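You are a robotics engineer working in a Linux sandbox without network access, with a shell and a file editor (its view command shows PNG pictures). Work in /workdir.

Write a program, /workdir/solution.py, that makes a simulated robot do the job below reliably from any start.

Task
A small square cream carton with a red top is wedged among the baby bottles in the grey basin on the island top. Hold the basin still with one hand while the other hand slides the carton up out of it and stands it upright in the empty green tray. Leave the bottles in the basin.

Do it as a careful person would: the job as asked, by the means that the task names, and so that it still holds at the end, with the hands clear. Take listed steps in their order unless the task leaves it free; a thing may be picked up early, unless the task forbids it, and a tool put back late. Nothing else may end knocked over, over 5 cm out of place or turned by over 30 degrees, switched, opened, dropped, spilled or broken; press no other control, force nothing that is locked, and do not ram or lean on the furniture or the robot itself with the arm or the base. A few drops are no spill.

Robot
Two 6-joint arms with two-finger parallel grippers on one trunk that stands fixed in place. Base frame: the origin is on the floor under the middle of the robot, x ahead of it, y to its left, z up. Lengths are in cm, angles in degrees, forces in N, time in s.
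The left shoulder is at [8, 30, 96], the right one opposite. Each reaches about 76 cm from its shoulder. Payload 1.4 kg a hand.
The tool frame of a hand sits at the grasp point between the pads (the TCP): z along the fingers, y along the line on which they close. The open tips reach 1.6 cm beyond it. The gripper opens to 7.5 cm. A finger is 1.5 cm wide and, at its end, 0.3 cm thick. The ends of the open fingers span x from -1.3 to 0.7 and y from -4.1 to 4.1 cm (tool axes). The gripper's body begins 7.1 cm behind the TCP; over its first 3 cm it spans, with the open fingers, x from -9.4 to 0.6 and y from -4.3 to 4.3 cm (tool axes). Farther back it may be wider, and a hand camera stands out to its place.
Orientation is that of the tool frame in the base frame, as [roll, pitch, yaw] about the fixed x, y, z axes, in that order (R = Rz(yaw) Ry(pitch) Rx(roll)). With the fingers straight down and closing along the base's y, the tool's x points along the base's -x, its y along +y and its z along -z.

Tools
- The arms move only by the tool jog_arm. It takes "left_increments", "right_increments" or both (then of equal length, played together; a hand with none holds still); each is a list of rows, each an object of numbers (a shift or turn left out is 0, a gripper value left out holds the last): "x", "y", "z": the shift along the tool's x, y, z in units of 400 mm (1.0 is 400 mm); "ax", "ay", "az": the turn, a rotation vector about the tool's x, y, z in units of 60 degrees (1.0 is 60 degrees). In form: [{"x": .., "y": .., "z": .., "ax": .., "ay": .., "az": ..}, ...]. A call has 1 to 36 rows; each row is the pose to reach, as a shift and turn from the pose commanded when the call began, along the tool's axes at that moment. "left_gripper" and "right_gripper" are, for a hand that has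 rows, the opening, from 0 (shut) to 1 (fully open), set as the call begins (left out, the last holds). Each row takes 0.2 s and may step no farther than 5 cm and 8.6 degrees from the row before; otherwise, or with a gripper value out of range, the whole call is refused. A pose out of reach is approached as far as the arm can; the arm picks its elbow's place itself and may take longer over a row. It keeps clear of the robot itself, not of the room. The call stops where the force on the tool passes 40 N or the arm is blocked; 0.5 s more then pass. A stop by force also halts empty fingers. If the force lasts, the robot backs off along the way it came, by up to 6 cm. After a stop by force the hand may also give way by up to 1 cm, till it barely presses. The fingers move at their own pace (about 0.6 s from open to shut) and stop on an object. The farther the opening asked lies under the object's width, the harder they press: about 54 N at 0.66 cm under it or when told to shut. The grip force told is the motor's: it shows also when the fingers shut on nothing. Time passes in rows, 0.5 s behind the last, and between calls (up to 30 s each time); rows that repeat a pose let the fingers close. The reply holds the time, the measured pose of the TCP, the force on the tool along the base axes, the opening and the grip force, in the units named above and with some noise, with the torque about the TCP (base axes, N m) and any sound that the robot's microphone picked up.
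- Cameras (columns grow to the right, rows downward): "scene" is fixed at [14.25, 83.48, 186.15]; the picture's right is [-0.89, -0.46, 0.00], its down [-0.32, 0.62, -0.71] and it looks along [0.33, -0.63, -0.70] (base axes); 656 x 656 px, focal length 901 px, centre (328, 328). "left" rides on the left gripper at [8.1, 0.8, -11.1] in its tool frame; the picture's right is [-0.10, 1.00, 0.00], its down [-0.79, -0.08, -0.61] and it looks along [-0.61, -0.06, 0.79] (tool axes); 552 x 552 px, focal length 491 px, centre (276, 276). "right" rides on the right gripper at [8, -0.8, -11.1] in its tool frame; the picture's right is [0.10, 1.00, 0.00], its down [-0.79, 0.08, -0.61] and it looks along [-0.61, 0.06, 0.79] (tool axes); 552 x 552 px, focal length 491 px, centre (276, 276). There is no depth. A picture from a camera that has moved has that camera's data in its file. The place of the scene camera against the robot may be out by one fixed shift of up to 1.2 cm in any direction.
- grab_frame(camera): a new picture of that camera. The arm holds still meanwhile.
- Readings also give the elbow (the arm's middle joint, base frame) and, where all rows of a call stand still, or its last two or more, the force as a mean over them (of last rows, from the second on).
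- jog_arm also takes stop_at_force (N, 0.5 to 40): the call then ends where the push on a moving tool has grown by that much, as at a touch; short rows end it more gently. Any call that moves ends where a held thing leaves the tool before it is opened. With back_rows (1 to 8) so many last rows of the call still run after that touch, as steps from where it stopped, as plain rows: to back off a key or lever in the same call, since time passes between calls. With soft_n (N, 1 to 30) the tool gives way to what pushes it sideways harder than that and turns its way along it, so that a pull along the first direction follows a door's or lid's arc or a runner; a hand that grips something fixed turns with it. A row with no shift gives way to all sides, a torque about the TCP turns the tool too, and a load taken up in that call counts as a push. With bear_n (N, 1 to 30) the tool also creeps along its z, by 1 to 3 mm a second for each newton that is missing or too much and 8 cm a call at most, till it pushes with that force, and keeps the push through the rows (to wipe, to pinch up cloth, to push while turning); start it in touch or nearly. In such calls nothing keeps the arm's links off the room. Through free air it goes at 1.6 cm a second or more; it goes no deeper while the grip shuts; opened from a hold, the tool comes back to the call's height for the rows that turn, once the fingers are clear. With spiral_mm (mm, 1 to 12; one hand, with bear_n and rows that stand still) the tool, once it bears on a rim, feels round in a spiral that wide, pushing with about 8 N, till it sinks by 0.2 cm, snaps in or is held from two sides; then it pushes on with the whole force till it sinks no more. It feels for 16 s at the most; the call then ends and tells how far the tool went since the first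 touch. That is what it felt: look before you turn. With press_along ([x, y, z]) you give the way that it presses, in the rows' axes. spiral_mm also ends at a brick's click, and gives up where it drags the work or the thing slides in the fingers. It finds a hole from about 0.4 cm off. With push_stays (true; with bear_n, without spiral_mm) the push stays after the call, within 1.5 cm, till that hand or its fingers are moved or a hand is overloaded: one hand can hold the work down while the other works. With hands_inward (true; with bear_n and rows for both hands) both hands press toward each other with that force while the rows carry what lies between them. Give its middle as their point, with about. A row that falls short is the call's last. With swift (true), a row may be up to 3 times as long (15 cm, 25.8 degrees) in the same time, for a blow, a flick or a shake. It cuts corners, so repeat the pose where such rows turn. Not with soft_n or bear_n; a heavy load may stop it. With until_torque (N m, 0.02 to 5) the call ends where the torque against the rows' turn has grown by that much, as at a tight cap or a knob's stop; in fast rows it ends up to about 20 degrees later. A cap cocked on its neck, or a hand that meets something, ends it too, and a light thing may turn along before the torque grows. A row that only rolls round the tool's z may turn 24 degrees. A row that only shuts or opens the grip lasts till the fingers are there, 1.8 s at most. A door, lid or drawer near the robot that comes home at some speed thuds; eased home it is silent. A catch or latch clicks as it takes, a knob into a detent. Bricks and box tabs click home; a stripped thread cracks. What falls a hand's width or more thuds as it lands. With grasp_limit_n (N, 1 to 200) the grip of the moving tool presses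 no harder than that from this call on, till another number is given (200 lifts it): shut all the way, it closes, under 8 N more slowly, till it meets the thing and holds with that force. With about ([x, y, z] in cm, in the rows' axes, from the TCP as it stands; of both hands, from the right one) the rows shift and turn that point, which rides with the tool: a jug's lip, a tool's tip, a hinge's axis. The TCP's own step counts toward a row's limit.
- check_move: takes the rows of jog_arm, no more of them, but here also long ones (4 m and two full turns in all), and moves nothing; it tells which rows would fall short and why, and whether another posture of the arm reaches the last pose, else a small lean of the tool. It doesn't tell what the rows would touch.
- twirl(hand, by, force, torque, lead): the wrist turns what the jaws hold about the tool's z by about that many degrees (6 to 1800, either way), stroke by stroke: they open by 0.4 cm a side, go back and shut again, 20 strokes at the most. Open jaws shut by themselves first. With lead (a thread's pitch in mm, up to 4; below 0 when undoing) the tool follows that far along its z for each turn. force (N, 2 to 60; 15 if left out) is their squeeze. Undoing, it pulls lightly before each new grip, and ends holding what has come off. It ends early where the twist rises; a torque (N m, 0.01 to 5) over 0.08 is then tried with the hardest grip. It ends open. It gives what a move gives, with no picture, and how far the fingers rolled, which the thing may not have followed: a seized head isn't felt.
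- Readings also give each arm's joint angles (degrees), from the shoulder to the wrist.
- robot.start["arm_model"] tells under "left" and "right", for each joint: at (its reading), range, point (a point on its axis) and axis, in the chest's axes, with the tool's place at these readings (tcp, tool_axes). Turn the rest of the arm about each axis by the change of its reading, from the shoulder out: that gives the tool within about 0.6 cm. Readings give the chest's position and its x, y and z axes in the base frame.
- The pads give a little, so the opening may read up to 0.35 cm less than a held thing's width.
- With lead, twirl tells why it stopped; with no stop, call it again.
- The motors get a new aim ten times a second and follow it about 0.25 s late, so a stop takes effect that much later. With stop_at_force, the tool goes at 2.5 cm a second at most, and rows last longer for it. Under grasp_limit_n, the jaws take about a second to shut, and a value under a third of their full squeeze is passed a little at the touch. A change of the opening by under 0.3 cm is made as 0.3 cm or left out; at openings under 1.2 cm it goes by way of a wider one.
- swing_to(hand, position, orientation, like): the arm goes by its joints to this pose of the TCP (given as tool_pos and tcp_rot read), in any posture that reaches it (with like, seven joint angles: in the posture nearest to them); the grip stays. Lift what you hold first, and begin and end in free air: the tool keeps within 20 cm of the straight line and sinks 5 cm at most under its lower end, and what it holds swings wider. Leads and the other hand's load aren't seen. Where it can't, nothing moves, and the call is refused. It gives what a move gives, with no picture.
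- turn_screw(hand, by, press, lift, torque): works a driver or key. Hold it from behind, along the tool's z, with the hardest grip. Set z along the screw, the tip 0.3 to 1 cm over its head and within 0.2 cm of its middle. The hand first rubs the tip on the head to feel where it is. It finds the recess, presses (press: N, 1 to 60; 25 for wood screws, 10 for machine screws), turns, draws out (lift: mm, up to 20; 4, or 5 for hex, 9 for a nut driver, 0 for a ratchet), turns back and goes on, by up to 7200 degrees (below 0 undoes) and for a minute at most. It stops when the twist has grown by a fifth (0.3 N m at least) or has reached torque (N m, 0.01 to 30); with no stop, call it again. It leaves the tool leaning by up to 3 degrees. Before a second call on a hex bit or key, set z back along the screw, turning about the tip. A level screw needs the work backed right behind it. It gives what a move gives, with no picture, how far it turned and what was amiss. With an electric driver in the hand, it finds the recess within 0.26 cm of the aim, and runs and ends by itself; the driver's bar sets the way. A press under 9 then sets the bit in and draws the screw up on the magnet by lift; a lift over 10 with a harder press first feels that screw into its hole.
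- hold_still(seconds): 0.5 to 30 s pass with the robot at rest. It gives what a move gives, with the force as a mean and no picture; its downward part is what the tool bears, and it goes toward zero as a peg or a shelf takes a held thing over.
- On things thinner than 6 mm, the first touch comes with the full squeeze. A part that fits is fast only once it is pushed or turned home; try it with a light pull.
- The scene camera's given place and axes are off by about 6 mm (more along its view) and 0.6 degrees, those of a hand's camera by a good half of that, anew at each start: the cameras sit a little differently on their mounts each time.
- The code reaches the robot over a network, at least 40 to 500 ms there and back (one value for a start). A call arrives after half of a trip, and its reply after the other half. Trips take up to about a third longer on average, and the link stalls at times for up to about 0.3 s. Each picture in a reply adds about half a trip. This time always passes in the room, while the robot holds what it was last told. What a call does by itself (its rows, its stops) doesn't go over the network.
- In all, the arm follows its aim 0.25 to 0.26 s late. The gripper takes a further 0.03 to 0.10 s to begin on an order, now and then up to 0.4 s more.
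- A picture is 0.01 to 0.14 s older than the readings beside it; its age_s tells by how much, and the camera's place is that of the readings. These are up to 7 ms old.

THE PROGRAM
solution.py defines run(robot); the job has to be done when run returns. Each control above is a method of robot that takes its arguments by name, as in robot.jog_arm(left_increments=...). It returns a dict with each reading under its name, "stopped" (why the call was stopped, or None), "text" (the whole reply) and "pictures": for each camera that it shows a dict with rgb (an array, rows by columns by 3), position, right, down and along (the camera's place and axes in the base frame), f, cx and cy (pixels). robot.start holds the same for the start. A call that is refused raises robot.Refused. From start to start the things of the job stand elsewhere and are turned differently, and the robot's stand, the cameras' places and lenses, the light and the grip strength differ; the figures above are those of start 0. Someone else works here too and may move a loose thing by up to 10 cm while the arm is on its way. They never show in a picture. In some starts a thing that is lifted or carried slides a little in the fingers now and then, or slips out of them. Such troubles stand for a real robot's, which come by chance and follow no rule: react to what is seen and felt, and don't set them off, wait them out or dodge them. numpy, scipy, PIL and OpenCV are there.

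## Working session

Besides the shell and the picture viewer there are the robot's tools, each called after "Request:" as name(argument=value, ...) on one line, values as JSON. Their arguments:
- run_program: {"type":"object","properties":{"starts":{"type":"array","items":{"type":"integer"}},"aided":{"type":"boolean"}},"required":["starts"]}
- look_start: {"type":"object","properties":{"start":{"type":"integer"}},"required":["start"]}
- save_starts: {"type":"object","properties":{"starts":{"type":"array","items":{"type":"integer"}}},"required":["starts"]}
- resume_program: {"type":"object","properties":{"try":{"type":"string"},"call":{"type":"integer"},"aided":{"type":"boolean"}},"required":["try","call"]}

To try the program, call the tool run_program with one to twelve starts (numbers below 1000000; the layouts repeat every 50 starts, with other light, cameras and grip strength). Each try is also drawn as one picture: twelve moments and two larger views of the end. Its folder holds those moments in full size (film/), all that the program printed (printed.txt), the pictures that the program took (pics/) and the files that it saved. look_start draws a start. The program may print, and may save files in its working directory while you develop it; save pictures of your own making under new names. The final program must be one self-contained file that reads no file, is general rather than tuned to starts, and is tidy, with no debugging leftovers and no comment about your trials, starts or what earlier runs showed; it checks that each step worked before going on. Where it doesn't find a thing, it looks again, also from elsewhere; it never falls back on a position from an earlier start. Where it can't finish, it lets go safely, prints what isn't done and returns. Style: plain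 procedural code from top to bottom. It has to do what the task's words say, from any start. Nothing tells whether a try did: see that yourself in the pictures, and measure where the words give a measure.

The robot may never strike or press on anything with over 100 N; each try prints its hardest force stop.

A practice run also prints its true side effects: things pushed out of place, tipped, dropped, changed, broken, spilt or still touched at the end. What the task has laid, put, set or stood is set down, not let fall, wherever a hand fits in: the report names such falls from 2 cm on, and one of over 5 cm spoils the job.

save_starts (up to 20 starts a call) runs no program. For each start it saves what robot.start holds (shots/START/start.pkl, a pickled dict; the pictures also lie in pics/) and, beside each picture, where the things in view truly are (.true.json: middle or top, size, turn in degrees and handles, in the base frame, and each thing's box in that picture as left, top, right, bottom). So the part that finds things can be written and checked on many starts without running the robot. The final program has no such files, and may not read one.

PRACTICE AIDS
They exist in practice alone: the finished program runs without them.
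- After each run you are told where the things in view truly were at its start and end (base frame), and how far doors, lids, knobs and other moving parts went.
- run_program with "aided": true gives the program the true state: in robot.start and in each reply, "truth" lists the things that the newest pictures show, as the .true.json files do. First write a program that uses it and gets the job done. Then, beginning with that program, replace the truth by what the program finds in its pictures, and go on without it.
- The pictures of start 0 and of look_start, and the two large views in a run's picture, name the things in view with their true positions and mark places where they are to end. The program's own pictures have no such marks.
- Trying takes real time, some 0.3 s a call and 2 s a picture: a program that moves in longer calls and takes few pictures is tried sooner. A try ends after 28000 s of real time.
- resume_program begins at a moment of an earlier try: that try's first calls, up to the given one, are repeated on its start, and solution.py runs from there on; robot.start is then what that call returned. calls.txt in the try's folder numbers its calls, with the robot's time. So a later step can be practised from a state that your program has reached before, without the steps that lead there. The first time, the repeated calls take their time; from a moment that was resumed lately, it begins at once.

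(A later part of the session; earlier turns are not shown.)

Request:
run_program(starts=[40,41,42,43,44,45,46,47,48,49])

```text
start 40: the program ran to its end; ended at 99 s after 43 calls; force stops 0; side effects: none; picture: runs/020_start40/film.png
truly, at the start (base frame, cm): bottle basin middle [52.5, 7.6, 97.1], turned -135.0 degrees; light cream carton middle [50.0, -1.2, 97.9], turned 135.0 degrees; tablet tray top [63.8, -30.8, 90.9], turned 133.0 degrees; tablet tray middle [63.8, -30.8, 93.0], turned 133.0 degrees; baby bottle middle [49.2, 12.6, 98.8], turned -165.0 degrees; baby bottle middle [54.9, 17.4, 99.4], turned 135.0 degrees; baby bottle middle [43.6, 4.5, 100.0], turned -105.0 degrees; collapsible tub middle [52.5, 7.6, 93.0], turned -135.0 degrees; bottle teat ring middle [50.7, 5.4, 94.0], turned 135.0 degrees; bottle cover middle [55.0, 9.6, 93.6], turned 135.0 degrees; bottle teat ring middle [54.9, 17.4, 108.8], turned 135.0 degrees; lid middle [50.0, -1.2, 104.4], turned 135.0 degrees; bottle teat ring middle [56.0, 2.4, 94.0], turned 135.0 degrees; baby bottle middle [61.1, 8.3, 96.8], turned -45.0 degrees
truly, at the end (base frame, cm): bottle basin middle [52.8, 7.4, 97.1], turned -135.0 degrees; light cream carton middle [65.1, -31.1, 97.5], turned 86.0 degrees; tablet tray top [63.8, -30.8, 90.9], turned 133.0 degrees; bottle teat ring middle [55.1, 17.2, 108.8], turned 136.0 degrees; baby bottle middle [49.5, 12.3, 98.8], turned -165.0 degrees; baby bottle middle [55.1, 17.2, 99.4], turned 136.0 degrees
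The carton stands upright in the tray.

start 41: the program ran to its end; ended at 103 s after 44 calls; force stops 0; side effects: none; picture: runs/020_start41/film.png
truly, at the start (base frame, cm): bottle basin middle [47.6, 8.0, 97.1], turned -135.0 degrees; light cream carton middle [45.1, -0.8, 97.9], turned 135.0 degrees; tablet tray top [62.7, -15.9, 90.9], turned -164.0 degrees; baby bottle middle [44.3, 12.9, 98.8], turned -165.0 degrees; baby bottle middle [50.0, 17.7, 99.4], turned 135.0 degrees; tablet tray middle [62.7, -15.9, 93.0], turned -164.0 degrees; collapsible tub middle [47.6, 8.0, 93.0], turned -135.0 degrees; bottle cover middle [50.1, 10.0, 93.6], turned 135.0 degrees; baby bottle middle [38.7, 4.8, 100.0], turned -105.0 degrees; bottle teat ring middle [45.8, 5.8, 94.0], turned 135.0 degrees; bottle teat ring middle [50.0, 17.7, 108.8], turned 135.0 degrees; lid middle [45.1, -0.8, 104.4], turned 135.0 degrees; bottle teat ring middle [51.1, 2.8, 94.0], turned 135.0 degrees; baby bottle middle [56.2, 8.7, 96.8], turned -45.0 degrees
truly, at the end (base frame, cm): bottle basin middle [47.7, 7.9, 97.1], turned -135.0 degrees; light cream carton middle [63.9, -16.1, 97.5], turned 104.0 degrees; tablet tray top [62.7, -15.9, 90.9], turned -164.0 degrees; bottle teat ring middle [50.1, 17.7, 108.8], turned 135.0 degrees; baby bottle middle [44.4, 12.8, 98.8], turned -165.0 degrees; baby bottle middle [50.1, 17.7, 99.4], turned 135.0 degrees; baby bottle middle [38.9, 4.7, 100.0], turned -105.0 degrees
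The carton stands upright in the tray.

start 42: the program ran to its end; ended at 105 s after 46 calls; force stops 0; side effects: none; picture: runs/020_start42/film.png
truly, at the start (base frame, cm): bottle basin middle [72.5, 23.6, 97.1], turned 180.0 degrees; light cream carton middle [64.5, 19.1, 97.9], turned 90.0 degrees; tablet tray top [55.5, -13.3, 90.9], turned 118.0 degrees; tablet tray middle [55.5, -13.3, 93.0], turned 118.0 degrees; baby bottle middle [64.0, 27.6, 100.0], turned -150.0 degrees; bottle teat ring middle [69.7, 23.3, 94.0], turned 90.0 degrees; lid middle [64.5, 19.1, 104.4], turned 90.0 degrees; collapsible tub middle [72.5, 23.6, 93.0], turned 180.0 degrees; bottle teat ring middle [71.3, 17.4, 94.0], turned 90.0 degrees; baby bottle middle [73.7, 29.4, 98.8], turned 150.0 degrees; bottle cover middle [75.7, 23.2, 93.6], turned 90.0 degrees; baby bottle middle [79.1, 18.0, 96.8], turned -90.0 degrees; baby bottle middle [81.1, 28.8, 99.4], turned 90.0 degrees
truly, at the end (base frame, cm): bottle basin middle [72.5, 23.6, 97.1], turned 180.0 degrees; light cream carton middle [54.4, -11.3, 97.5], turned 58.0 degrees
The carton stands upright in the tray.

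start 43: the program ran to its end; ended at 98 s after 42 calls; force stops 0; side effects: none; picture: runs/020_start43/film.png
truly, at the start (base frame, cm): bottle basin middle [52.0, 19.5, 97.1], turned -135.0 degrees; light cream carton middle [49.6, 10.7, 97.9], turned 135.0 degrees; tablet tray top [64.6, -19.2, 90.9], turned -113.0 degrees; baby bottle middle [54.4, 29.3, 99.4], turned 135.0 degrees; baby bottle middle [48.8, 24.5, 98.8], turned -165.0 degrees; collapsible tub middle [52.0, 19.5, 93.0], turned -135.0 degrees; bottle cover middle [54.6, 21.5, 93.6], turned 135.0 degrees; bottle teat ring middle [50.3, 17.3, 94.0], turned 135.0 degrees; baby bottle middle [43.2, 16.3, 100.0], turned -105.0 degrees; tablet tray middle [64.6, -19.2, 93.0], turned -113.0 degrees; bottle teat ring middle [54.4, 29.3, 108.8], turned 135.0 degrees; baby bottle middle [60.7, 20.2, 96.8], turned -45.0 degrees; bottle teat ring middle [55.6, 14.3, 94.0], turned 135.0 degrees; lid middle [49.6, 10.7, 104.4], turned 135.0 degrees
truly, at the end (base frame, cm): bottle basin middle [52.3, 19.3, 97.1], turned -135.0 degrees; light cream carton middle [65.4, -19.7, 97.5], turned 101.0 degrees; tablet tray top [64.6, -19.2, 90.9], turned -113.0 degrees; baby bottle middle [49.0, 24.3, 98.8], turned -165.0 degrees; bottle teat ring middle [54.6, 29.1, 108.8], turned 135.0 degrees; baby bottle middle [43.4, 16.2, 100.0], turned -105.0 degrees; baby bottle middle [54.6, 29.1, 99.4], turned 135.0 degrees; bottle teat ring middle [50.5, 17.2, 94.0], turned 135.0 degrees
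The carton stands upright in the tray.

start 44: the program ran to its end; ended at 156 s after 66 calls; force stops 0; side effects: none; picture: runs/020_start44/film.png
truly, at the start (base frame, cm): bottle basin middle [57.5, 11.5, 97.1], turned 180.0 degrees; light cream carton middle [49.5, 7.0, 97.9], turned 90.0 degrees; tablet tray top [43.3, -15.4, 90.9], turned 143.0 degrees; baby bottle middle [49.0, 15.5, 100.0], turned -150.0 degrees; lid middle [49.5, 7.0, 104.4], turned 90.0 degrees; baby bottle middle [58.7, 17.3, 98.8], turned 150.0 degrees; bottle teat ring middle [54.7, 11.2, 94.0], turned 90.0 degrees; collapsible tub middle [57.5, 11.5, 93.0], turned 180.0 degrees; bottle cover middle [60.7, 11.1, 93.6], turned 90.0 degrees; bottle teat ring middle [56.3, 5.3, 94.0], turned 90.0 degrees; bottle teat ring middle [66.1, 16.7, 108.8], turned 90.0 degrees; baby bottle middle [66.1, 16.7, 99.4], turned 90.0 degrees; tablet tray middle [43.3, -15.4, 93.0], turned 143.0 degrees; baby bottle middle [64.1, 5.9, 96.8], turned -90.0 degrees
truly, at the end (base frame, cm): bottle basin middle [58.7, 14.2, 97.1], turned 178.0 degrees; light cream carton middle [44.1, -15.6, 97.5], turned 40.0 degrees; lid middle [44.1, -15.6, 104.0], turned 40.0 degrees; baby bottle middle [50.3, 18.1, 100.0], turned -154.0 degrees; tablet tray middle [43.3, -15.4, 93.0], turned 143.0 degrees
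A step failed: the right hand was stopped on its way (stopped in row 3 (right hand): the held thing left the tool; the commanded pose is now the measured one)
The carton stands upright in the tray.

start 45: the program ran to its end; ended at 100 s after 44 calls; force stops 0; side effects: none; picture: runs/020_start45/film.png
truly, at the start (base frame, cm): bottle basin middle [56.9, 17.3, 97.1], turned -135.0 degrees; light cream carton middle [54.4, 8.4, 97.9], turned 135.0 degrees; tablet tray top [69.2, -15.3, 90.9], turned 107.0 degrees; baby bottle middle [48.0, 14.1, 100.0], turned -105.0 degrees; baby bottle middle [53.6, 22.2, 98.8], turned -165.0 degrees; bottle teat ring middle [55.1, 15.1, 94.0], turned 135.0 degrees; collapsible tub middle [56.9, 17.3, 93.0], turned -135.0 degrees; baby bottle middle [59.3, 27.0, 99.4], turned 135.0 degrees; bottle cover middle [59.4, 19.2, 93.6], turned 135.0 degrees; tablet tray middle [69.2, -15.3, 93.0], turned 107.0 degrees; bottle teat ring middle [59.3, 27.0, 108.8], turned 135.0 degrees; lid middle [54.4, 8.4, 104.4], turned 135.0 degrees; baby bottle middle [65.5, 18.0, 96.8], turned -45.0 degrees
truly, at the end (base frame, cm): bottle basin middle [56.7, 17.4, 97.1], turned -136.0 degrees; light cream carton middle [69.4, -15.4, 97.5], turned 104.0 degrees; tablet tray top [69.2, -15.3, 90.9], turned 107.0 degrees; baby bottle middle [53.5, 22.4, 98.8], turned -166.0 degrees; baby bottle middle [47.8, 14.3, 100.0], turned -106.0 degrees; bottle teat ring middle [59.2, 27.1, 108.8], turned 134.0 degrees; baby bottle middle [59.2, 27.1, 99.4], turned 134.0 degrees
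The carton stands upright in the tray.

start 46: the program ran to its end; ended at 102 s after 42 calls; force stops 0; side effects: none; picture: runs/020_start46/film.png
truly, at the start (base frame, cm): bottle basin middle [53.4, 6.7, 97.1], turned -135.0 degrees; light cream carton middle [50.9, -2.1, 97.9], turned 135.0 degrees; tablet tray top [60.5, -26.0, 90.9], turned 94.0 degrees; tablet tray middle [60.5, -26.0, 93.0], turned 94.0 degrees; baby bottle middle [50.1, 11.7, 98.8], turned -165.0 degrees; baby bottle middle [55.8, 16.5, 99.4], turned 135.0 degrees; baby bottle middle [44.5, 3.5, 100.0], turned -105.0 degrees; collapsible tub middle [53.4, 6.7, 93.0], turned -135.0 degrees; bottle teat ring middle [51.6, 4.5, 94.0], turned 135.0 degrees; bottle cover middle [55.9, 8.7, 93.6], turned 135.0 degrees; lid middle [50.9, -2.1, 104.4], turned 135.0 degrees; bottle teat ring middle [55.8, 16.5, 108.8], turned 135.0 degrees; bottle teat ring middle [56.9, 1.5, 94.0], turned 135.0 degrees; baby bottle middle [62.0, 7.4, 96.8], turned -45.0 degrees
truly, at the end (base frame, cm): bottle basin middle [53.5, 6.6, 97.1], turned -135.0 degrees; light cream carton middle [61.8, -26.1, 97.5], turned 94.0 degrees; tablet tray top [60.5, -26.0, 90.9], turned 94.0 degrees; bottle teat ring middle [55.9, 16.3, 108.8], turned 135.0 degrees
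The carton stands upright in the tray.

start 47: the program ran to its end; ended at 122 s after 47 calls; force stops 0; side effects: none; picture: runs/020_start47/film.png
truly, at the start (base frame, cm): bottle basin middle [57.5, -10.3, 97.1], turned 0.0 degrees; light cream carton middle [65.5, -5.8, 97.9], turned -90.0 degrees; tablet tray top [70.7, 18.8, 90.9], turned -175.0 degrees; wax paper box middle [48.0, 25.0, 75.5], turned -90.0 degrees; snack bags box middle [45.0, 50.0, 73.4], turned -90.0 degrees; small basket middle [48.5, 25.5, 69.7], turned -90.0 degrees; bottle teat ring middle [48.9, -15.5, 108.8], turned -90.0 degrees; baby bottle middle [48.9, -15.5, 99.4], turned -90.0 degrees; baby bottle middle [50.9, -4.7, 96.8], turned 90.0 degrees; child lock middle [34.0, 19.5, 63.5], turned to 0.0 degrees (shut 0.0, open 90.0); tablet tray middle [70.7, 18.8, 93.0], turned -175.0 degrees; storage bags box middle [40.0, 3.5, 69.2], turned -94.0 degrees; baby bottle middle [56.3, -16.1, 98.8], turned -30.0 degrees
truly, at the end (base frame, cm): bottle basin middle [57.4, -10.3, 97.1], turned 0.0 degrees; light cream carton middle [70.3, 18.4, 97.5], turned -45.0 degrees; tablet tray top [70.7, 18.8, 90.9], turned -175.0 degrees; bottle teat ring middle [48.8, -15.5, 108.8], turned -90.0 degrees; baby bottle middle [48.8, -15.5, 99.4], turned -90.0 degrees
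truly, parts that move: child lock turns from 0 (shut) to 90 (open) degrees: 0 at the start, 0 to 0 on the way, 0 at the end
The carton stands upright in the tray.

start 48: the program ran to its end; ended at 139 s after 57 calls; force stops 0; side effects: none; picture: runs/020_start48/film.png
truly, at the start (base frame, cm): bottle basin middle [57.5, 11.6, 97.1], turned 180.0 degrees; light cream carton middle [49.5, 7.1, 97.9], turned 90.0 degrees; tablet tray top [39.9, -23.0, 90.9], turned 72.0 degrees; baby bottle middle [49.0, 15.6, 100.0], turned -150.0 degrees; lid middle [49.5, 7.1, 104.4], turned 90.0 degrees; tablet tray middle [39.9, -23.0, 93.0], turned 72.0 degrees; baby bottle middle [58.7, 17.4, 98.8], turned 150.0 degrees; bottle teat ring middle [54.7, 11.3, 94.0], turned 90.0 degrees; collapsible tub middle [57.5, 11.6, 93.0], turned 180.0 degrees; bottle cover middle [60.7, 11.2, 93.6], turned 90.0 degrees; bottle teat ring middle [66.1, 16.8, 108.8], turned 90.0 degrees; baby bottle middle [66.1, 16.8, 99.4], turned 90.0 degrees; baby bottle middle [64.1, 6.0, 96.8], turned -90.0 degrees
truly, at the end (base frame, cm): bottle basin middle [57.8, 13.4, 97.1], turned -178.0 degrees; light cream carton middle [42.1, -21.8, 97.5], turned 34.0 degrees; tablet tray top [39.9, -23.0, 90.9], turned 71.0 degrees; lid middle [42.1, -21.8, 104.0], turned 34.0 degrees; tablet tray middle [39.9, -23.0, 93.0], turned 71.0 degrees; baby bottle middle [49.2, 17.0, 100.0], turned -148.0 degrees
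The carton is not in the hand; gripping it again.
The carton stands upright in the tray.

start 49: the program ran to its end; ended at 105 s after 48 calls; force stops 0; side effects: none; picture: runs/020_start49/film.png
truly, at the start (base frame, cm): bottle basin middle [46.5, -12.0, 97.1], turned 0.0 degrees; light cream carton middle [54.5, -7.5, 97.9], turned -90.0 degrees; tablet tray top [60.5, 20.6, 90.9], turned -39.0 degrees; baby bottle middle [37.9, -17.2, 99.4], turned -90.0 degrees; baby bottle middle [45.3, -17.8, 98.8], turned -30.0 degrees; bottle cover middle [43.3, -11.6, 93.6], turned -90.0 degrees; collapsible tub middle [46.5, -12.0, 93.0], turned 0.0 degrees; bottle teat ring middle [37.9, -17.2, 108.8], turned -90.0 degrees; bottle teat ring middle [49.3, -11.7, 94.0], turned -90.0 degrees; baby bottle middle [55.0, -16.0, 100.0], turned 30.0 degrees; baby bottle middle [39.9, -6.4, 96.8], turned 90.0 degrees; wax paper box middle [48.0, 35.0, 75.5], turned -90.0 degrees; snack bags box middle [45.0, 60.0, 73.4], turned -90.0 degrees; lid middle [54.5, -7.5, 104.4], turned -90.0 degrees; small basket middle [48.5, 35.5, 69.7], turned -90.0 degrees; child lock middle [34.0, 29.5, 63.5], turned to 0.0 degrees (shut 0.0, open 90.0)
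truly, at the end (base frame, cm): bottle basin middle [46.4, -12.0, 97.1], turned 0.0 degrees; light cream carton middle [59.1, 22.7, 97.5], turned -38.0 degrees; bottle teat ring middle [37.8, -17.2, 108.8], turned -90.0 degrees; baby bottle middle [37.8, -17.2, 99.4], turned -90.0 degrees; baby bottle middle [45.2, -17.8, 98.8], turned -30.0 degrees; bottle cover middle [43.2, -11.6, 93.6], turned -90.0 degrees; baby bottle middle [39.8, -6.4, 96.8], turned 90.0 degrees; lid middle [59.1, 22.7, 104.0], turned -38.0 degrees; baby bottle middle [54.9, -16.0, 100.0], turned 30.0 degrees; collapsible tub middle [46.5, -12.0, 93.0], turned 0.0 degrees
truly, parts that move: child lock turns from 0 (shut) to 90 (open) degrees: 0 at the start, 0 to 0 on the way, 0 at the end
The carton stands upright in the tray.
```

```bash
cd /workdir && for s in 44 48; do echo "=== $s"; cut -c1-230 runs/020_start$s/calls.txt; ls runs/020_start$s runs/020_start$s/film; done
```

```text
=== 44
1 3.4 s jog_arm
2 6.5 s jog_arm
3 6.7 s grab_frame
4 14.3 s jog_arm
5 14.5 s grab_frame
6 18.5 s jog_arm
7 18.7 s grab_frame
8 24.4 s jog_arm
9 24.6 s grab_frame
10 30.2 s jog_arm
11 30.5 s grab_frame
12 36.9 s jog_arm
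13 37.2 s grab_frame
14 40.2 s jog_arm
15 41.6 s jog_arm
16 42.9 s jog_arm
17 45.2 s jog_arm
18 46.9 s hold_still
19 48.2 s jog_arm
20 50.2 s jog_arm
21 55.5 s jog_arm
22 55.8 s grab_frame
23 62.3 s jog_arm
24 62.6 s grab_frame
25 65.8 s jog_arm
26 66.0 s grab_frame
27 71.5 s jog_arm
28 71.7 s grab_frame
29 77.2 s jog_arm
30 77.5 s grab_frame
31 83.8 s jog_arm
32 84.0 s grab_frame
33 86.6 s jog_arm
34 87.8 s jog_arm
35 88.9 s jog_arm
36 90.0 s jog_arm
37 92.4 s jog_arm
38 96.2 s jog_arm
39 96.5 s grab_frame
40 100.3 s jog_arm
41 101.5 s jog_arm
42 103.6 s jog_arm
43 104.7 s jog_arm
44 105.8 s jog_arm
45 107.0 s jog_arm
46 109.3 s jog_arm
47 111.7 s jog_arm
48 113.7 s jog_arm
49 115.9 s jog_arm
50 118.0 s jog_arm
51 120.1 s jog_arm
52 120.3 s grab_frame
53 122.2 s jog_arm
54 124.1 s jog_arm
55 129.9 s jog_arm
56 133.1 s jog_arm
57 136.1 s jog_arm
58 136.3 s grab_frame
59 139.4 s jog_arm
60 141.7 s jog_arm
61 144.0 s jog_arm
62 146.0 s jog_arm
63 147.7 s hold_still
64 149.6 s jog_arm
65 155.6 s jog_arm
66 155.8 s grab_frame
runs/020_start44:
calls.txt
film
film.png
pics
printed.txt
solution.py

runs/020_start44/film:
00_0s.png
01_14s.png
02_30s.png
03_37s.png
04_56s.png
05_71s.png
06_84s.png
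07_96s.png
08_114s.png
09_120s.png
10_144s.png
11_156s.png
=== 48
1 3.4 s jog_arm
2 6.6 s jog_arm
3 7.0 s grab_frame
4 12.8 s jog_arm
5 13.2 s grab_frame
6 17.5 s jog_arm
7 17.8 s grab_frame
8 23.7 s jog_arm
9 24.1 s grab_frame
10 29.7 s jog_arm
11 30.0 s grab_frame
12 36.5 s jog_arm
13 37.7 s jog_arm
14 38.0 s grab_frame
15 40.7 s jog_arm
16 42.2 s jog_arm
17 43.5 s jog_arm
18 44.7 s jog_arm
19 48.0 s jog_arm
20 52.0 s jog_arm
21 52.3 s grab_frame
22 56.8 s jog_arm
23 59.0 s jog_arm
24 60.2 s jog_arm
25 62.7 s jog_arm
26 65.4 s jog_arm
27 67.5 s jog_arm
28 70.6 s jog_arm
29 72.4 s hold_still
30 74.3 s jog_arm
31 76.5 s jog_arm
32 79.5 s jog_arm
33 79.8 s grab_frame
34 84.4 s jog_arm
35 85.7 s jog_arm
36 88.0 s jog_arm
37 89.2 s jog_arm
38 91.7 s jog_arm
39 94.1 s jog_arm
40 96.2 s jog_arm
41 98.7 s jog_arm
42 100.9 s jog_arm
43 103.1 s jog_arm
44 103.5 s grab_frame
45 105.5 s jog_arm
46 107.8 s jog_arm
47 113.5 s jog_arm
48 116.7 s jog_arm
49 120.0 s jog_arm
50 120.3 s grab_frame
51 122.9 s jog_arm
52 124.5 s jog_arm
53 126.9 s jog_arm
54 129.4 s jog_arm
55 131.4 s jog_arm
56 138.1 s jog_arm
57 138.4 s grab_frame
runs/020_start48:
calls.txt
film
film.png
pics
printed.txt
solution.py

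runs/020_start48/film:
00_0s.png
01_7s.png
02_24s.png
03_36s.png
04_43s.png
05_59s.png
06_77s.png
07_92s.png
08_104s.png
09_120s.png
10_138s.png
11_139s.png
```

View /workdir/runs/020_start44/film.png

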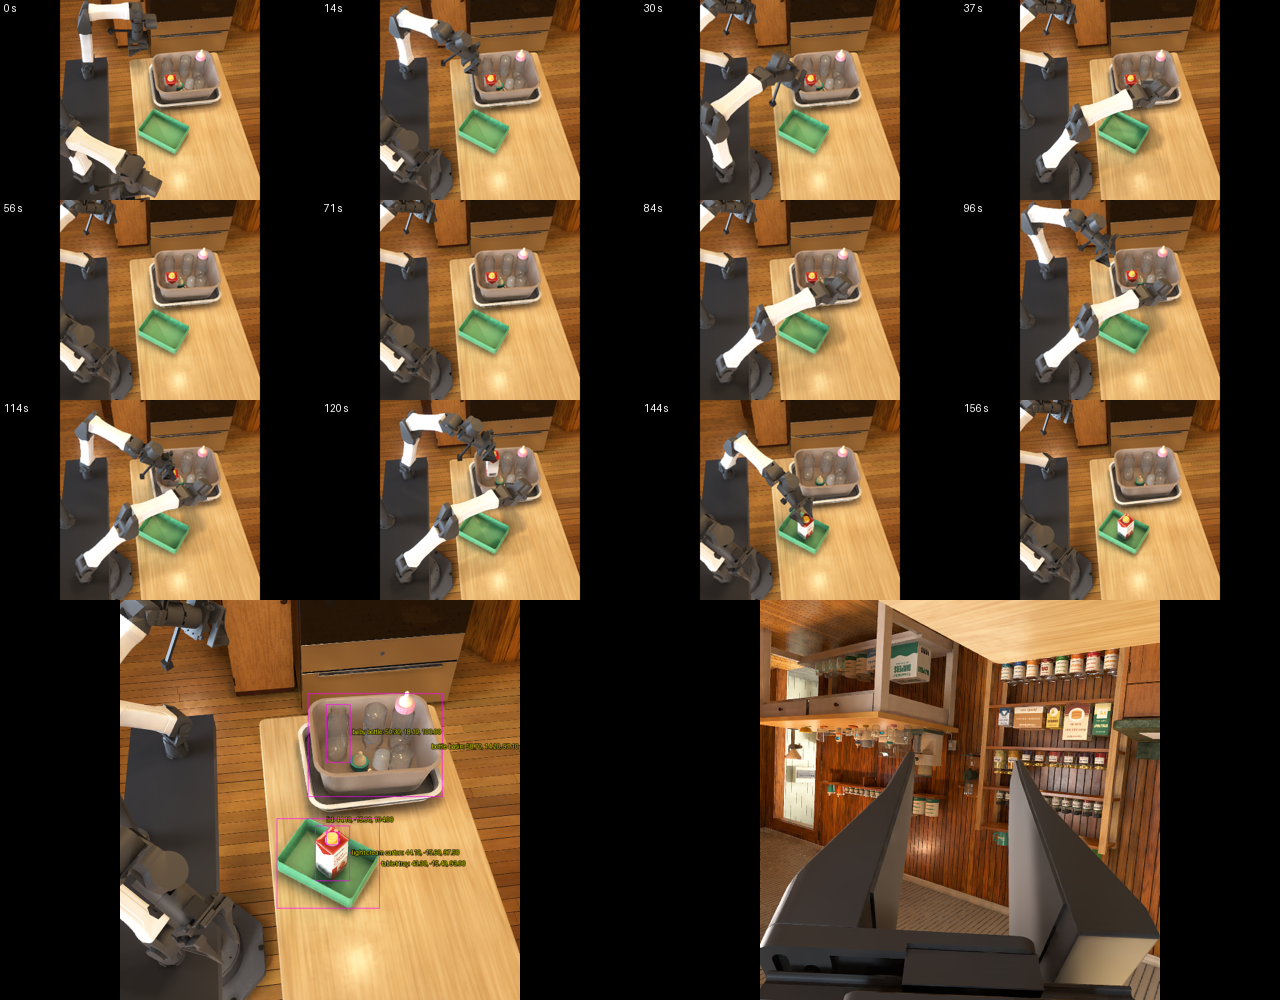

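View /workdir/runs/020_start48/film.png

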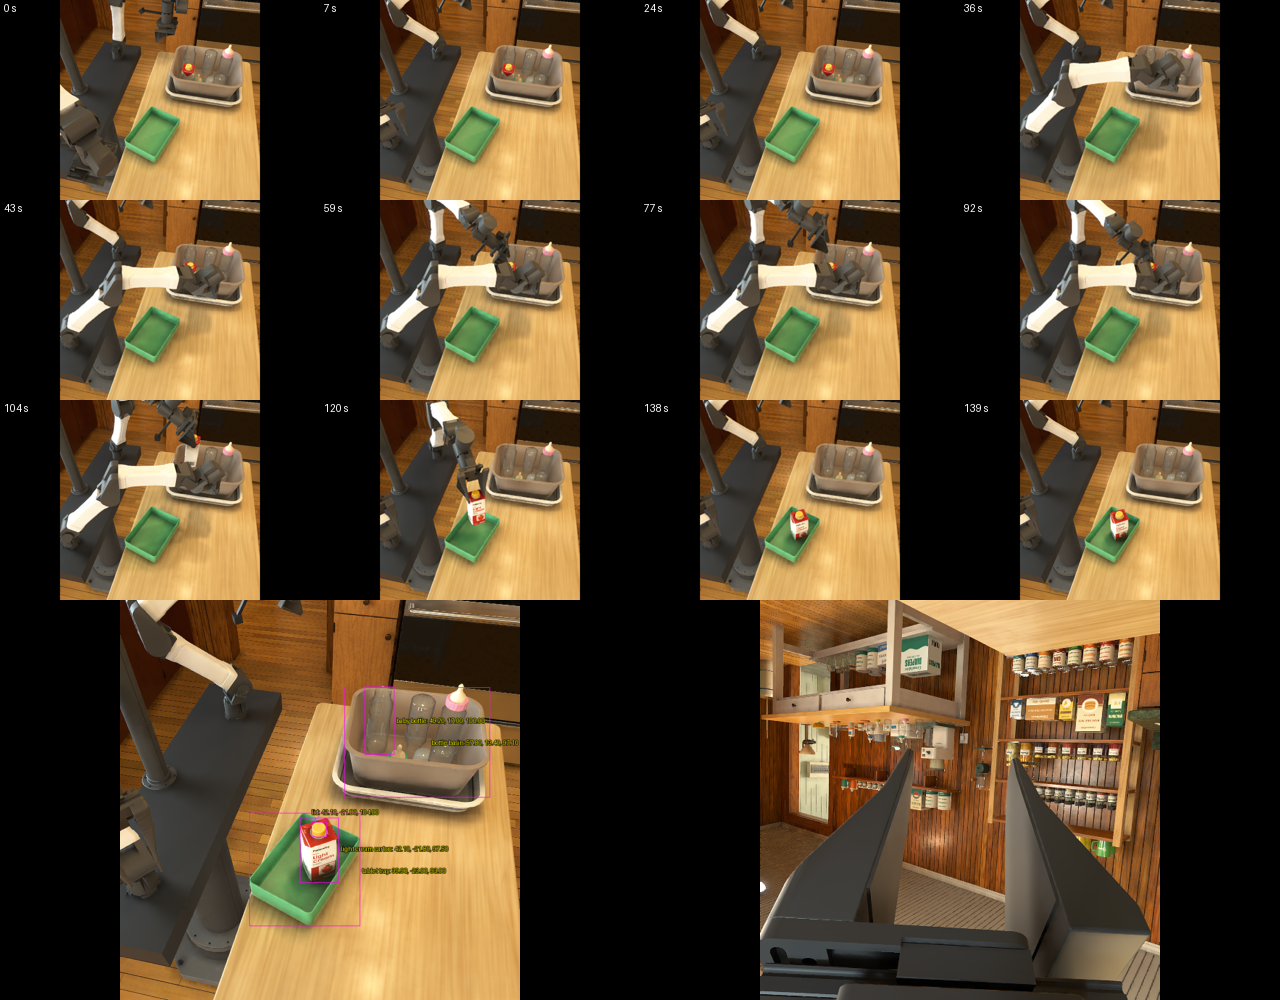

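```bash
cd /workdir && cat src/e_job.py
```

```text
# ---------------------------------------------------------------- looking about

def survey(robot, arms, before):
    """Finds the things with the scene camera, and what that doesn't show with the hands' cameras."""
    things = {name: before[name] for name in ['basin'] if name in before} | find_things(picture_from(robot, 'scene'))
    for arm, outward in [(arm, outward) for outward in (-25, 5) for arm in arms]:
        if len(things) < 3:
            go(robot, arm, inverse(arm['side'], raised(arm['side'], outward, 30, 116, 35))[0], 3, opening=FULL_OPENING)
            things = find_things(hand_picture(robot, arm)) | things
            park(robot, arm)
    if len(things) < 3:
        raise Mishap('not found: ' + ', '.join(sorted({'basin', 'carton', 'tray'} - set(things))))
    return things


def check_unmoved(robot, scene):
    picture = picture_from(robot, 'scene')
    seen = dict(tray=find_tray(picture, scene['tray']), carton=(find_basin(picture) or {}).get('carton'))
    for name, now in seen.items():
        DEBUG('unmoved', name, None if now is None else (now - scene[name])[:2, 3])
        if now is not None and np.linalg.norm((now - scene[name])[:2, 3]) > 1.5:
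            raise Mishap(f'the {name} has been moved')


def follow_tray(robot, scene, things):
    """Tells whether the scene camera shows the tray in a new place; if so, moves it in both records."""
    tray = find_tray(picture_from(robot, 'scene'), scene['tray'])
    if tray is None or tray is scene['tray']:
        return False
    things['tray'] = shift((things['tray'] - scene['tray'])[:3, 3]) @ tray
    DEBUG('MOVED', (tray - scene['tray'])[:2, 3])
    scene['tray'] = tray
    return True


def look_at_carton(robot, arm, other, distance):
    """Puts the arm's record of the things right from close by. The basin's rim also shows the arm's offsets."""
    things = arm['things']
    for aside in (0, 20, -20):
        cap = things['carton'][:3, 3] + CAP_TOP * UP
        travel(robot, arm, plan_view(arm['side'], things, cap, balls_of(other), distance, aside), FULL_OPENING)
        if carton_within(things, 'basin', RIM):
            fit = fit_hand_view(picture_from(robot, arm['name']), arm['side'], read_pose(arm), arm['mount'], things)
            if fit:
                arm['offsets'], seen = fit
                things.update(seen, tray=shift((seen['basin'] - things['basin'])[:3, 3]) @ things['tray'])
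                return
        else:
            carton = find_standing_carton(hand_picture(robot, arm), TRAY_FLOOR)
            if carton is not None:
                correction = shift((carton - things['carton'])[:3, 3] * [1, 1, 0])
                things.update(carton=carton, basin=correction @ things['basin'], tray=correction @ things['tray'])
                return
    raise Mishap(f"the {arm['name']} hand's camera didn't find the carton")


def look_at_tray(robot, arm, other):
    """Puts the arm's record of the tray right, looking again from elsewhere till a picture bears it out."""
    things = arm['things']
    for aside in (0, 20, -20):
        expected = things['tray'][:3, 3]
        travel(robot, arm, plan_view(arm['side'], things, expected + TRAY_FLOOR * UP, balls_of(other), 32, aside),
               FULL_OPENING)
        tray = find_tray(hand_picture(robot, arm))
        DEBUG('tray was', expected[:2], None if tray is None else round(np.linalg.norm(tray[:3, 3] - expected), 1))
        if tray is not None:
            things['tray'] = tray
            if np.linalg.norm(tray[:3, 3] - expected) < 3:
                return


# ---------------------------------------------------------------- the job

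def holds_carton(arm):
    return arm['grip'] is not None and abs(width_of(arm) - arm['grip']['width']) < 0.8


def hold_basin(robot, arm, other, scene):
    look_at_carton(robot, arm, other, 26)
    pinch = plan_hold(arm['side'], arm['things'])
    travel(robot, arm, backed_off(pinch), BY_RIM['opening'])
    settle(robot, arm, backed_off(pinch), 0.4)
    check_unmoved(robot, scene)
    arm['release'] = BY_RIM['opening']
    go(robot, arm, straight(arm, pinch), 1.2)
    settle(robot, arm, pinch, 0.3)
    set_grip(robot, arm, 0, grasp_limit_n=BY_RIM['force'])
    if not 0.2 < width_of(arm) < 3.2:
        raise Mishap("the basin's rim wasn't caught")


def grip_carton(robot, arm, grip):
    """Lowers the fingers around the carton's body, or beside its cap till they rest on its top, and shuts them."""
    goal, depth = grip['pose'], grip['depth']
    DEBUG('grip', depth, round(tilt_of(goal)), round(grip['merit'], 1))
    travel(robot, arm, above(goal, depth + 3.5), grip['opening'])
    settle(robot, arm, above(goal, depth + 3.5), 0.4)
    arm['release'] = grip['opening']
    go(robot, arm, straight(arm, above(goal, depth + 0.8)), 0.8)
    settle(robot, arm, above(goal, depth + 0.8), 0.25)
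    if depth:
        go(robot, arm, straight(arm, goal), 0.7)
    else:
        set_grip(robot, arm, grip['width'] + 1.2)
        for push in (0.4, 1.0, 1.6):
            go(robot, arm, inverse(arm['side'], shift(-push * UP) @ goal)[0], 0.5)
            if push > 0.5 and pose_of(arm)[2, 3] > goal[2, 3] - push + 0.45:
                break
    DEBUG('touch', round(pose_of(arm)[2, 3] - goal[2, 3], 2))
    if pose_of(arm)[2, 3] < goal[2, 3] + 1:
        set_grip(robot, arm, 0, grasp_limit_n=grip['force'])
        arm['grip'] = dict(grip, pose=pose_of(arm))


def lift_carton(robot, arm, other):
    """Grips the carton and slides it up clear of its neighbours, anew if it is missed or slips."""
    side, things, ways = arm['side'], arm['things'], (BY_BODY, BY_CAP)
    for _ in range(6):
        look_at_carton(robot, arm, other, 20)
        grip_carton(robot, arm, plan_pick(side, things, ways, balls_of(other)))
        if holds_carton(arm):
            lift = plan_lift(side, things, arm['grip'], pose_of(arm))
            stopped = jog(robot, arm, np.linspace(lift[0], lift[1], 6), lag=LOAD_SAG)
            if (stopped or follow(robot, arm, lift[2:], 1.5, rows_a_call=7)) and holds_carton(arm):
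                raise Mishap("the carton doesn't come up")
        else:
            ways = (BY_CAP,)
        if holds_carton(arm):
            return
        print('The carton is not in the hand; gripping it again.')
        let_go(robot, arm)
    raise Mishap("the carton can't be kept in the hand")


def set_down(robot, arm, path):
    """Lowers the carton along a path till it bears its own weight. False if it meets something well before the end."""
    end = forward(arm['side'], path[-1])
    if len(path) > 3:
        go(robot, arm, path[:-2], 1.2)
        if pose_of(arm)[2, 3] > end[2, 3] + 3.8:
            return False
    goal = inverse(arm['side'], shift(-0.3 * UP) @ end)[0]
    go(robot, arm, goal, 0.7)
    jog(robot, arm, np.array([goal] * 8), lag=np.zeros(6))
    DEBUG('down', round(pose_of(arm)[2, 3] - end[2, 3], 2))
    return True


def place_carton(robot, arm, other, scene):
    """Takes the carton over the tray, wherever that is by then, and stands it there."""
    side, things, lower = arm['side'], arm['things'], None
    for _ in range(6):
        if not holds_carton(arm):
            raise Mishap('the carton has left the hand')
        if follow_tray(robot, scene, things) or lower is None:
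            across, lower = plan_placing(side, things, arm['grip'], joints_of(arm))
            if gap(balls_of(other), arm_balls(side, np.r_[across[::3], lower[::3]], FULL_OPENING))[0] < 3:
                let_go(robot, other)
                park(robot, other)
            go(robot, arm, np.r_[across, lower[:-HOVER]], 2, rows_a_call=14)
        elif set_down(robot, arm, lower[-HOVER:]):
            things['carton'] = pose_of(arm) @ np.linalg.inv(arm['grip']['pose']) @ things['carton']
            arm['grip'] = None
            return
        else:
            jog(robot, arm, np.linspace(joints_of(arm), lower[-HOVER - 1], 12), lag=LOAD_SAG)
            break
    raise Mishap("the carton can't be set down in the tray")


def put_back(robot, arm):
    """Returns the carton to where it was gripped."""
    side, things, grip = arm['side'], arm['things'], arm['grip']
    lift = plan_lift(side, things, grip, grip['pose'])
    away = np.linalg.norm((forward(side, lift) - pose_of(arm))[:, :3, 3], axis=1)
    if away.min() > 3:
        go(robot, arm, plan_across(side, things, grip, joints_of(arm), lift[-1]), 2, rows_a_call=14)
    set_down(robot, arm, lift[-1 if away.min() > 3 else away.argmin()::-1])


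def let_go(robot, arm):
    """Opens the hand and draws it back from what it was at; a carton that it still carries is first put back."""
    if holds_carton(arm):
        put_back(robot, arm)
    arm['grip'] = None
    if arm['release']:
        set_grip(robot, arm, arm['release'])
        if width_of(arm) < arm['release'] - 1:
            raise Mishap(f"the {arm['name']} hand didn't open")
        arm['release'] = None
        go(robot, arm, straight(arm, backed_off(pose_of(arm))), 1.5)


def move_carton(robot, picker, holder, scene):
    picker['things'], holder['things'] = dict(scene), dict(scene)
    look_at_carton(robot, picker, holder, 22)
    look_at_tray(robot, picker, holder)
    park(robot, picker)
    check_unmoved(robot, scene)
    if carton_within(scene, 'basin', RIM):
        hold_basin(robot, holder, picker, scene)
    lift_carton(robot, picker, holder)
    place_carton(robot, picker, holder, scene)


def run(robot):
    # Of each arm are kept: its last reading and aim, the offsets and lag of its joints, its camera's mount, the
    # things as that camera places them, its grip on the carton, and the opening with which it is to let go.
    arms = [dict(name=name, side=side, reading=robot.start, offsets=np.zeros(6), lag=np.zeros(6), things=None,
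                 grip=None, release=None) for name, side in (('left', 1), ('right', -1))]
    for arm in arms:
        arm.update(aim=read_pose(arm), mount=find_mount(robot.start['pictures'][arm['name']], read_pose(arm)))
    scene = {}
    for tries_left in (4, 3, 2, 1, 0):
        try:
            for arm in arms:
                let_go(robot, arm)
                park(robot, arm)
            scene = survey(robot, arms, scene)
            if carton_within(scene, 'tray', TRAY):
                DEBUG('end', (np.linalg.inv(scene['tray']) @ scene['carton'])[:3, 3])
                print('The carton stands upright in the tray.')
                return
            if tries_left:
                arms.sort(key=lambda arm: -picking_merit(arm['side'], scene))
                move_carton(robot, arms[0], arms[1], scene)
        except (Mishap, robot.Refused) as problem:
            print(f'A step failed: {problem}')
            DEBUG('FAILED', problem)
    print('Not done: the carton was not seen standing upright in the tray.')
```

```bash
cd /workdir && cat src/d_move.py; ls runs/020_start44/pics runs/020_start48/pics
```

```text
# ---------------------------------------------------------------- moving

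def read_pose(arm):
    reading, name = arm['reading'], arm['name']
    return pose(reading[name + '_tool_pos'],
                Rotation.from_euler('xyz', reading[name + '_tcp_rot'], degrees=True).as_matrix())


def joints_of(arm):
    """The arm's true joint angles: its readings, put right by the offsets that its camera has shown."""
    return inverse(arm['side'], read_pose(arm))[0] + arm['offsets']


def pose_of(arm):
    return forward(arm['side'], joints_of(arm))


def width_of(arm):
    return arm['reading'][arm['name'] + '_width']


def jog(robot, arm, path, opening=None, lag=None, **options):
    """One call through true joint angles, aimed beyond them by the joints' present lag, or by one to come."""
    side, name = arm['side'], arm['name']
    lags = arm['lag'] if lag is None else np.linspace(arm['lag'], lag, len(path) + 1)[1:]
    aims = forward(side, path - arm['offsets'] + lags)
    relative = np.linalg.inv(arm['aim']) @ aims
    numbers = np.c_[relative[:, :3, 3] / 40, Rotation.from_matrix(relative[:, :3, :3]).as_rotvec(degrees=True) / 60]
    options[name + '_increments'] = [dict(zip(('x', 'y', 'z', 'ax', 'ay', 'az'), row)) for row in numbers.tolist()]
    if opening is not None:
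        options[name + '_gripper'] = float(np.clip(opening / FULL_OPENING, 0, 1))
    before = joints_of(arm)
    arm['reading'] = reply = robot.jog_arm(**options)
    stopped = reply['stopped'] or ('out of reach' if 'out of reach' in reply['text'] else None)
    arm['aim'] = read_pose(arm) if stopped else aims[-1]
    if stopped:
        arm['reading'] = robot.hold_still(seconds=1)    # the fingers show only by then whether they have lost a thing
    arm['lag'] = inverse(side, arm['aim'])[0] - inverse(side, read_pose(arm))[0]
    DEBUG('jog', arm, path, before, options)
    return stopped


def follow(robot, arm, path, step=2.5, rows_a_call=34, **options):
    """Takes the arm along true joint angles at about step cm a row. Returns why it was stopped, if it was."""
    corners = np.vstack([joints_of(arm), path])
    way = np.maximum(np.linalg.norm(np.diff(forward(arm['side'], corners)[:, :3, 3], axis=0), axis=1) / step,
                     np.linalg.norm(np.diff(corners, axis=0), axis=1) / (2 * step))
    way = np.r_[0, np.cumsum(way + 1e-6)]
    at = np.linspace(0, way[-1], int(np.ceil(way[-1])) + 1)[1:]
    rows = np.stack([np.interp(at, way, column) for column in corners.T], 1)
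    for part in np.array_split(rows, int(np.ceil(len(rows) / rows_a_call))):
        stopped = jog(robot, arm, np.vstack([part, part[-1]]), **options)
        if stopped:
            return stopped
    return None


def straight(arm, goal, start=None):
    """Joint angles along the straight line to a pose."""
    start = pose_of(arm) if start is None else start
    swing = Rotation.from_matrix(goal[:3, :3] @ start[:3, :3].T).as_rotvec()
    t = np.linspace(0, 1, 9)[1:, None]
    axes = Rotation.from_rotvec(t * swing).as_matrix() @ start[:3, :3]
    return inverse(arm['side'], pose(start[:3, 3] * (1 - t) + goal[:3, 3] * t, axes))[0]


def go(robot, arm, path, step=2.5, **options):
    """Follows a path through what should be free air."""
    stopped = follow(robot, arm, path, step, **options)
    if stopped:
        raise Mishap(f"the {arm['name']} hand was stopped on its way ({stopped})")


def settle(robot, arm, goal, tolerance=0.2):
    """Works off what the soft joints leave between the hand and its goal."""
    for _ in range(3):
        if np.linalg.norm(pose_of(arm)[:3, 3] - goal[:3, 3]) < tolerance:
            break
        go(robot, arm, inverse(arm['side'], goal)[0])


def travel(robot, arm, goal, opening):
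    """Takes the empty hand over the things to a pose."""
    path = route(arm['side'], joints_of(arm), inverse(arm['side'], goal)[0], arm['things'], opening)
    go(robot, arm, path, 3, opening=opening)


def set_grip(robot, arm, opening, **options):
    jog(robot, arm, np.array([joints_of(arm)] * 3), opening, **options)


def raised(side, outward, reach, height, tilt):
    """A tool pose near the arm's shoulder, above everything on the island."""
    return shift([6, 30 * side, 0]) @ turn('z', side * outward) @ aimed([reach, 0, height], 0, tilt)


def park(robot, arm):
    """Takes the empty hand up and outward, out of the way of the other arm and of the scene camera."""
    goal, (x, y, z) = raised(arm['side'], 40, 20, 114, 55), pose_of(arm)[:3, 3]
    if np.linalg.norm(goal[:3, 3] - [x, y, z]) < 4:
        return
    if arm['things']:
        travel(robot, arm, goal, width_of(arm))
    else:
        path = straight(arm, aimed([x, y, 100], 0, 10)) if z < 98 else np.zeros((0, 6))
        go(robot, arm, np.vstack([path, inverse(arm['side'], goal)[0]]), 3)


def balls_of(arm):
    return arm_balls(arm['side'], joints_of(arm)[None], width_of(arm))


def picture_from(robot, camera):
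    reply = robot.grab_frame(camera=camera)
    DEBUG('shot', camera, reply)
    return reply['pictures'][camera]


def hand_picture(robot, arm):
    """A picture of the hand's camera, with the camera's place put right by its mount and the arm's offsets."""
    picture = dict(picture_from(robot, arm['name']))
    correction = pose_of(arm) @ arm['mount'] @ np.linalg.inv(read_pose(arm))
    picture['position'] = carried(correction, [picture['position']])[0]
    for axis in ('right', 'down', 'along'):
        picture[axis] = correction[:3, :3] @ picture[axis]
    return picture


runs/020_start44/pics:
000_left.json
000_left.png
000_right.json
000_right.png
000_scene.json
000_scene.png
004_scene.json
004_scene.png
007_left.json
007_left.png
009_left.json
009_left.png
012_scene.json
012_scene.png
015_right.json
015_right.png
018_scene.json
018_scene.png
030_scene.json
030_scene.png
033_left.json
033_left.png
035_left.json
035_left.png
038_scene.json
038_scene.png
041_right.json
041_right.png
044_scene.json
044_scene.png
053_left.json
053_left.png
070_scene.json
070_scene.png
077_scene.json
077_scene.png
087_scene.json
087_scene.png

runs/020_start48/pics:
000_left.json
000_left.png
000_right.json
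000_right.png
000_scene.json
000_scene.png
004_scene.json
004_scene.png
007_left.json
007_left.png
009_left.json
009_left.png
012_scene.json
012_scene.png
015_right.json
015_right.png
019_scene.json
019_scene.png
028_left.json
028_left.png
044_left.json
044_left.png
058_scene.json
058_scene.png
066_scene.json
066_scene.png
075_scene.json
075_scene.png
```

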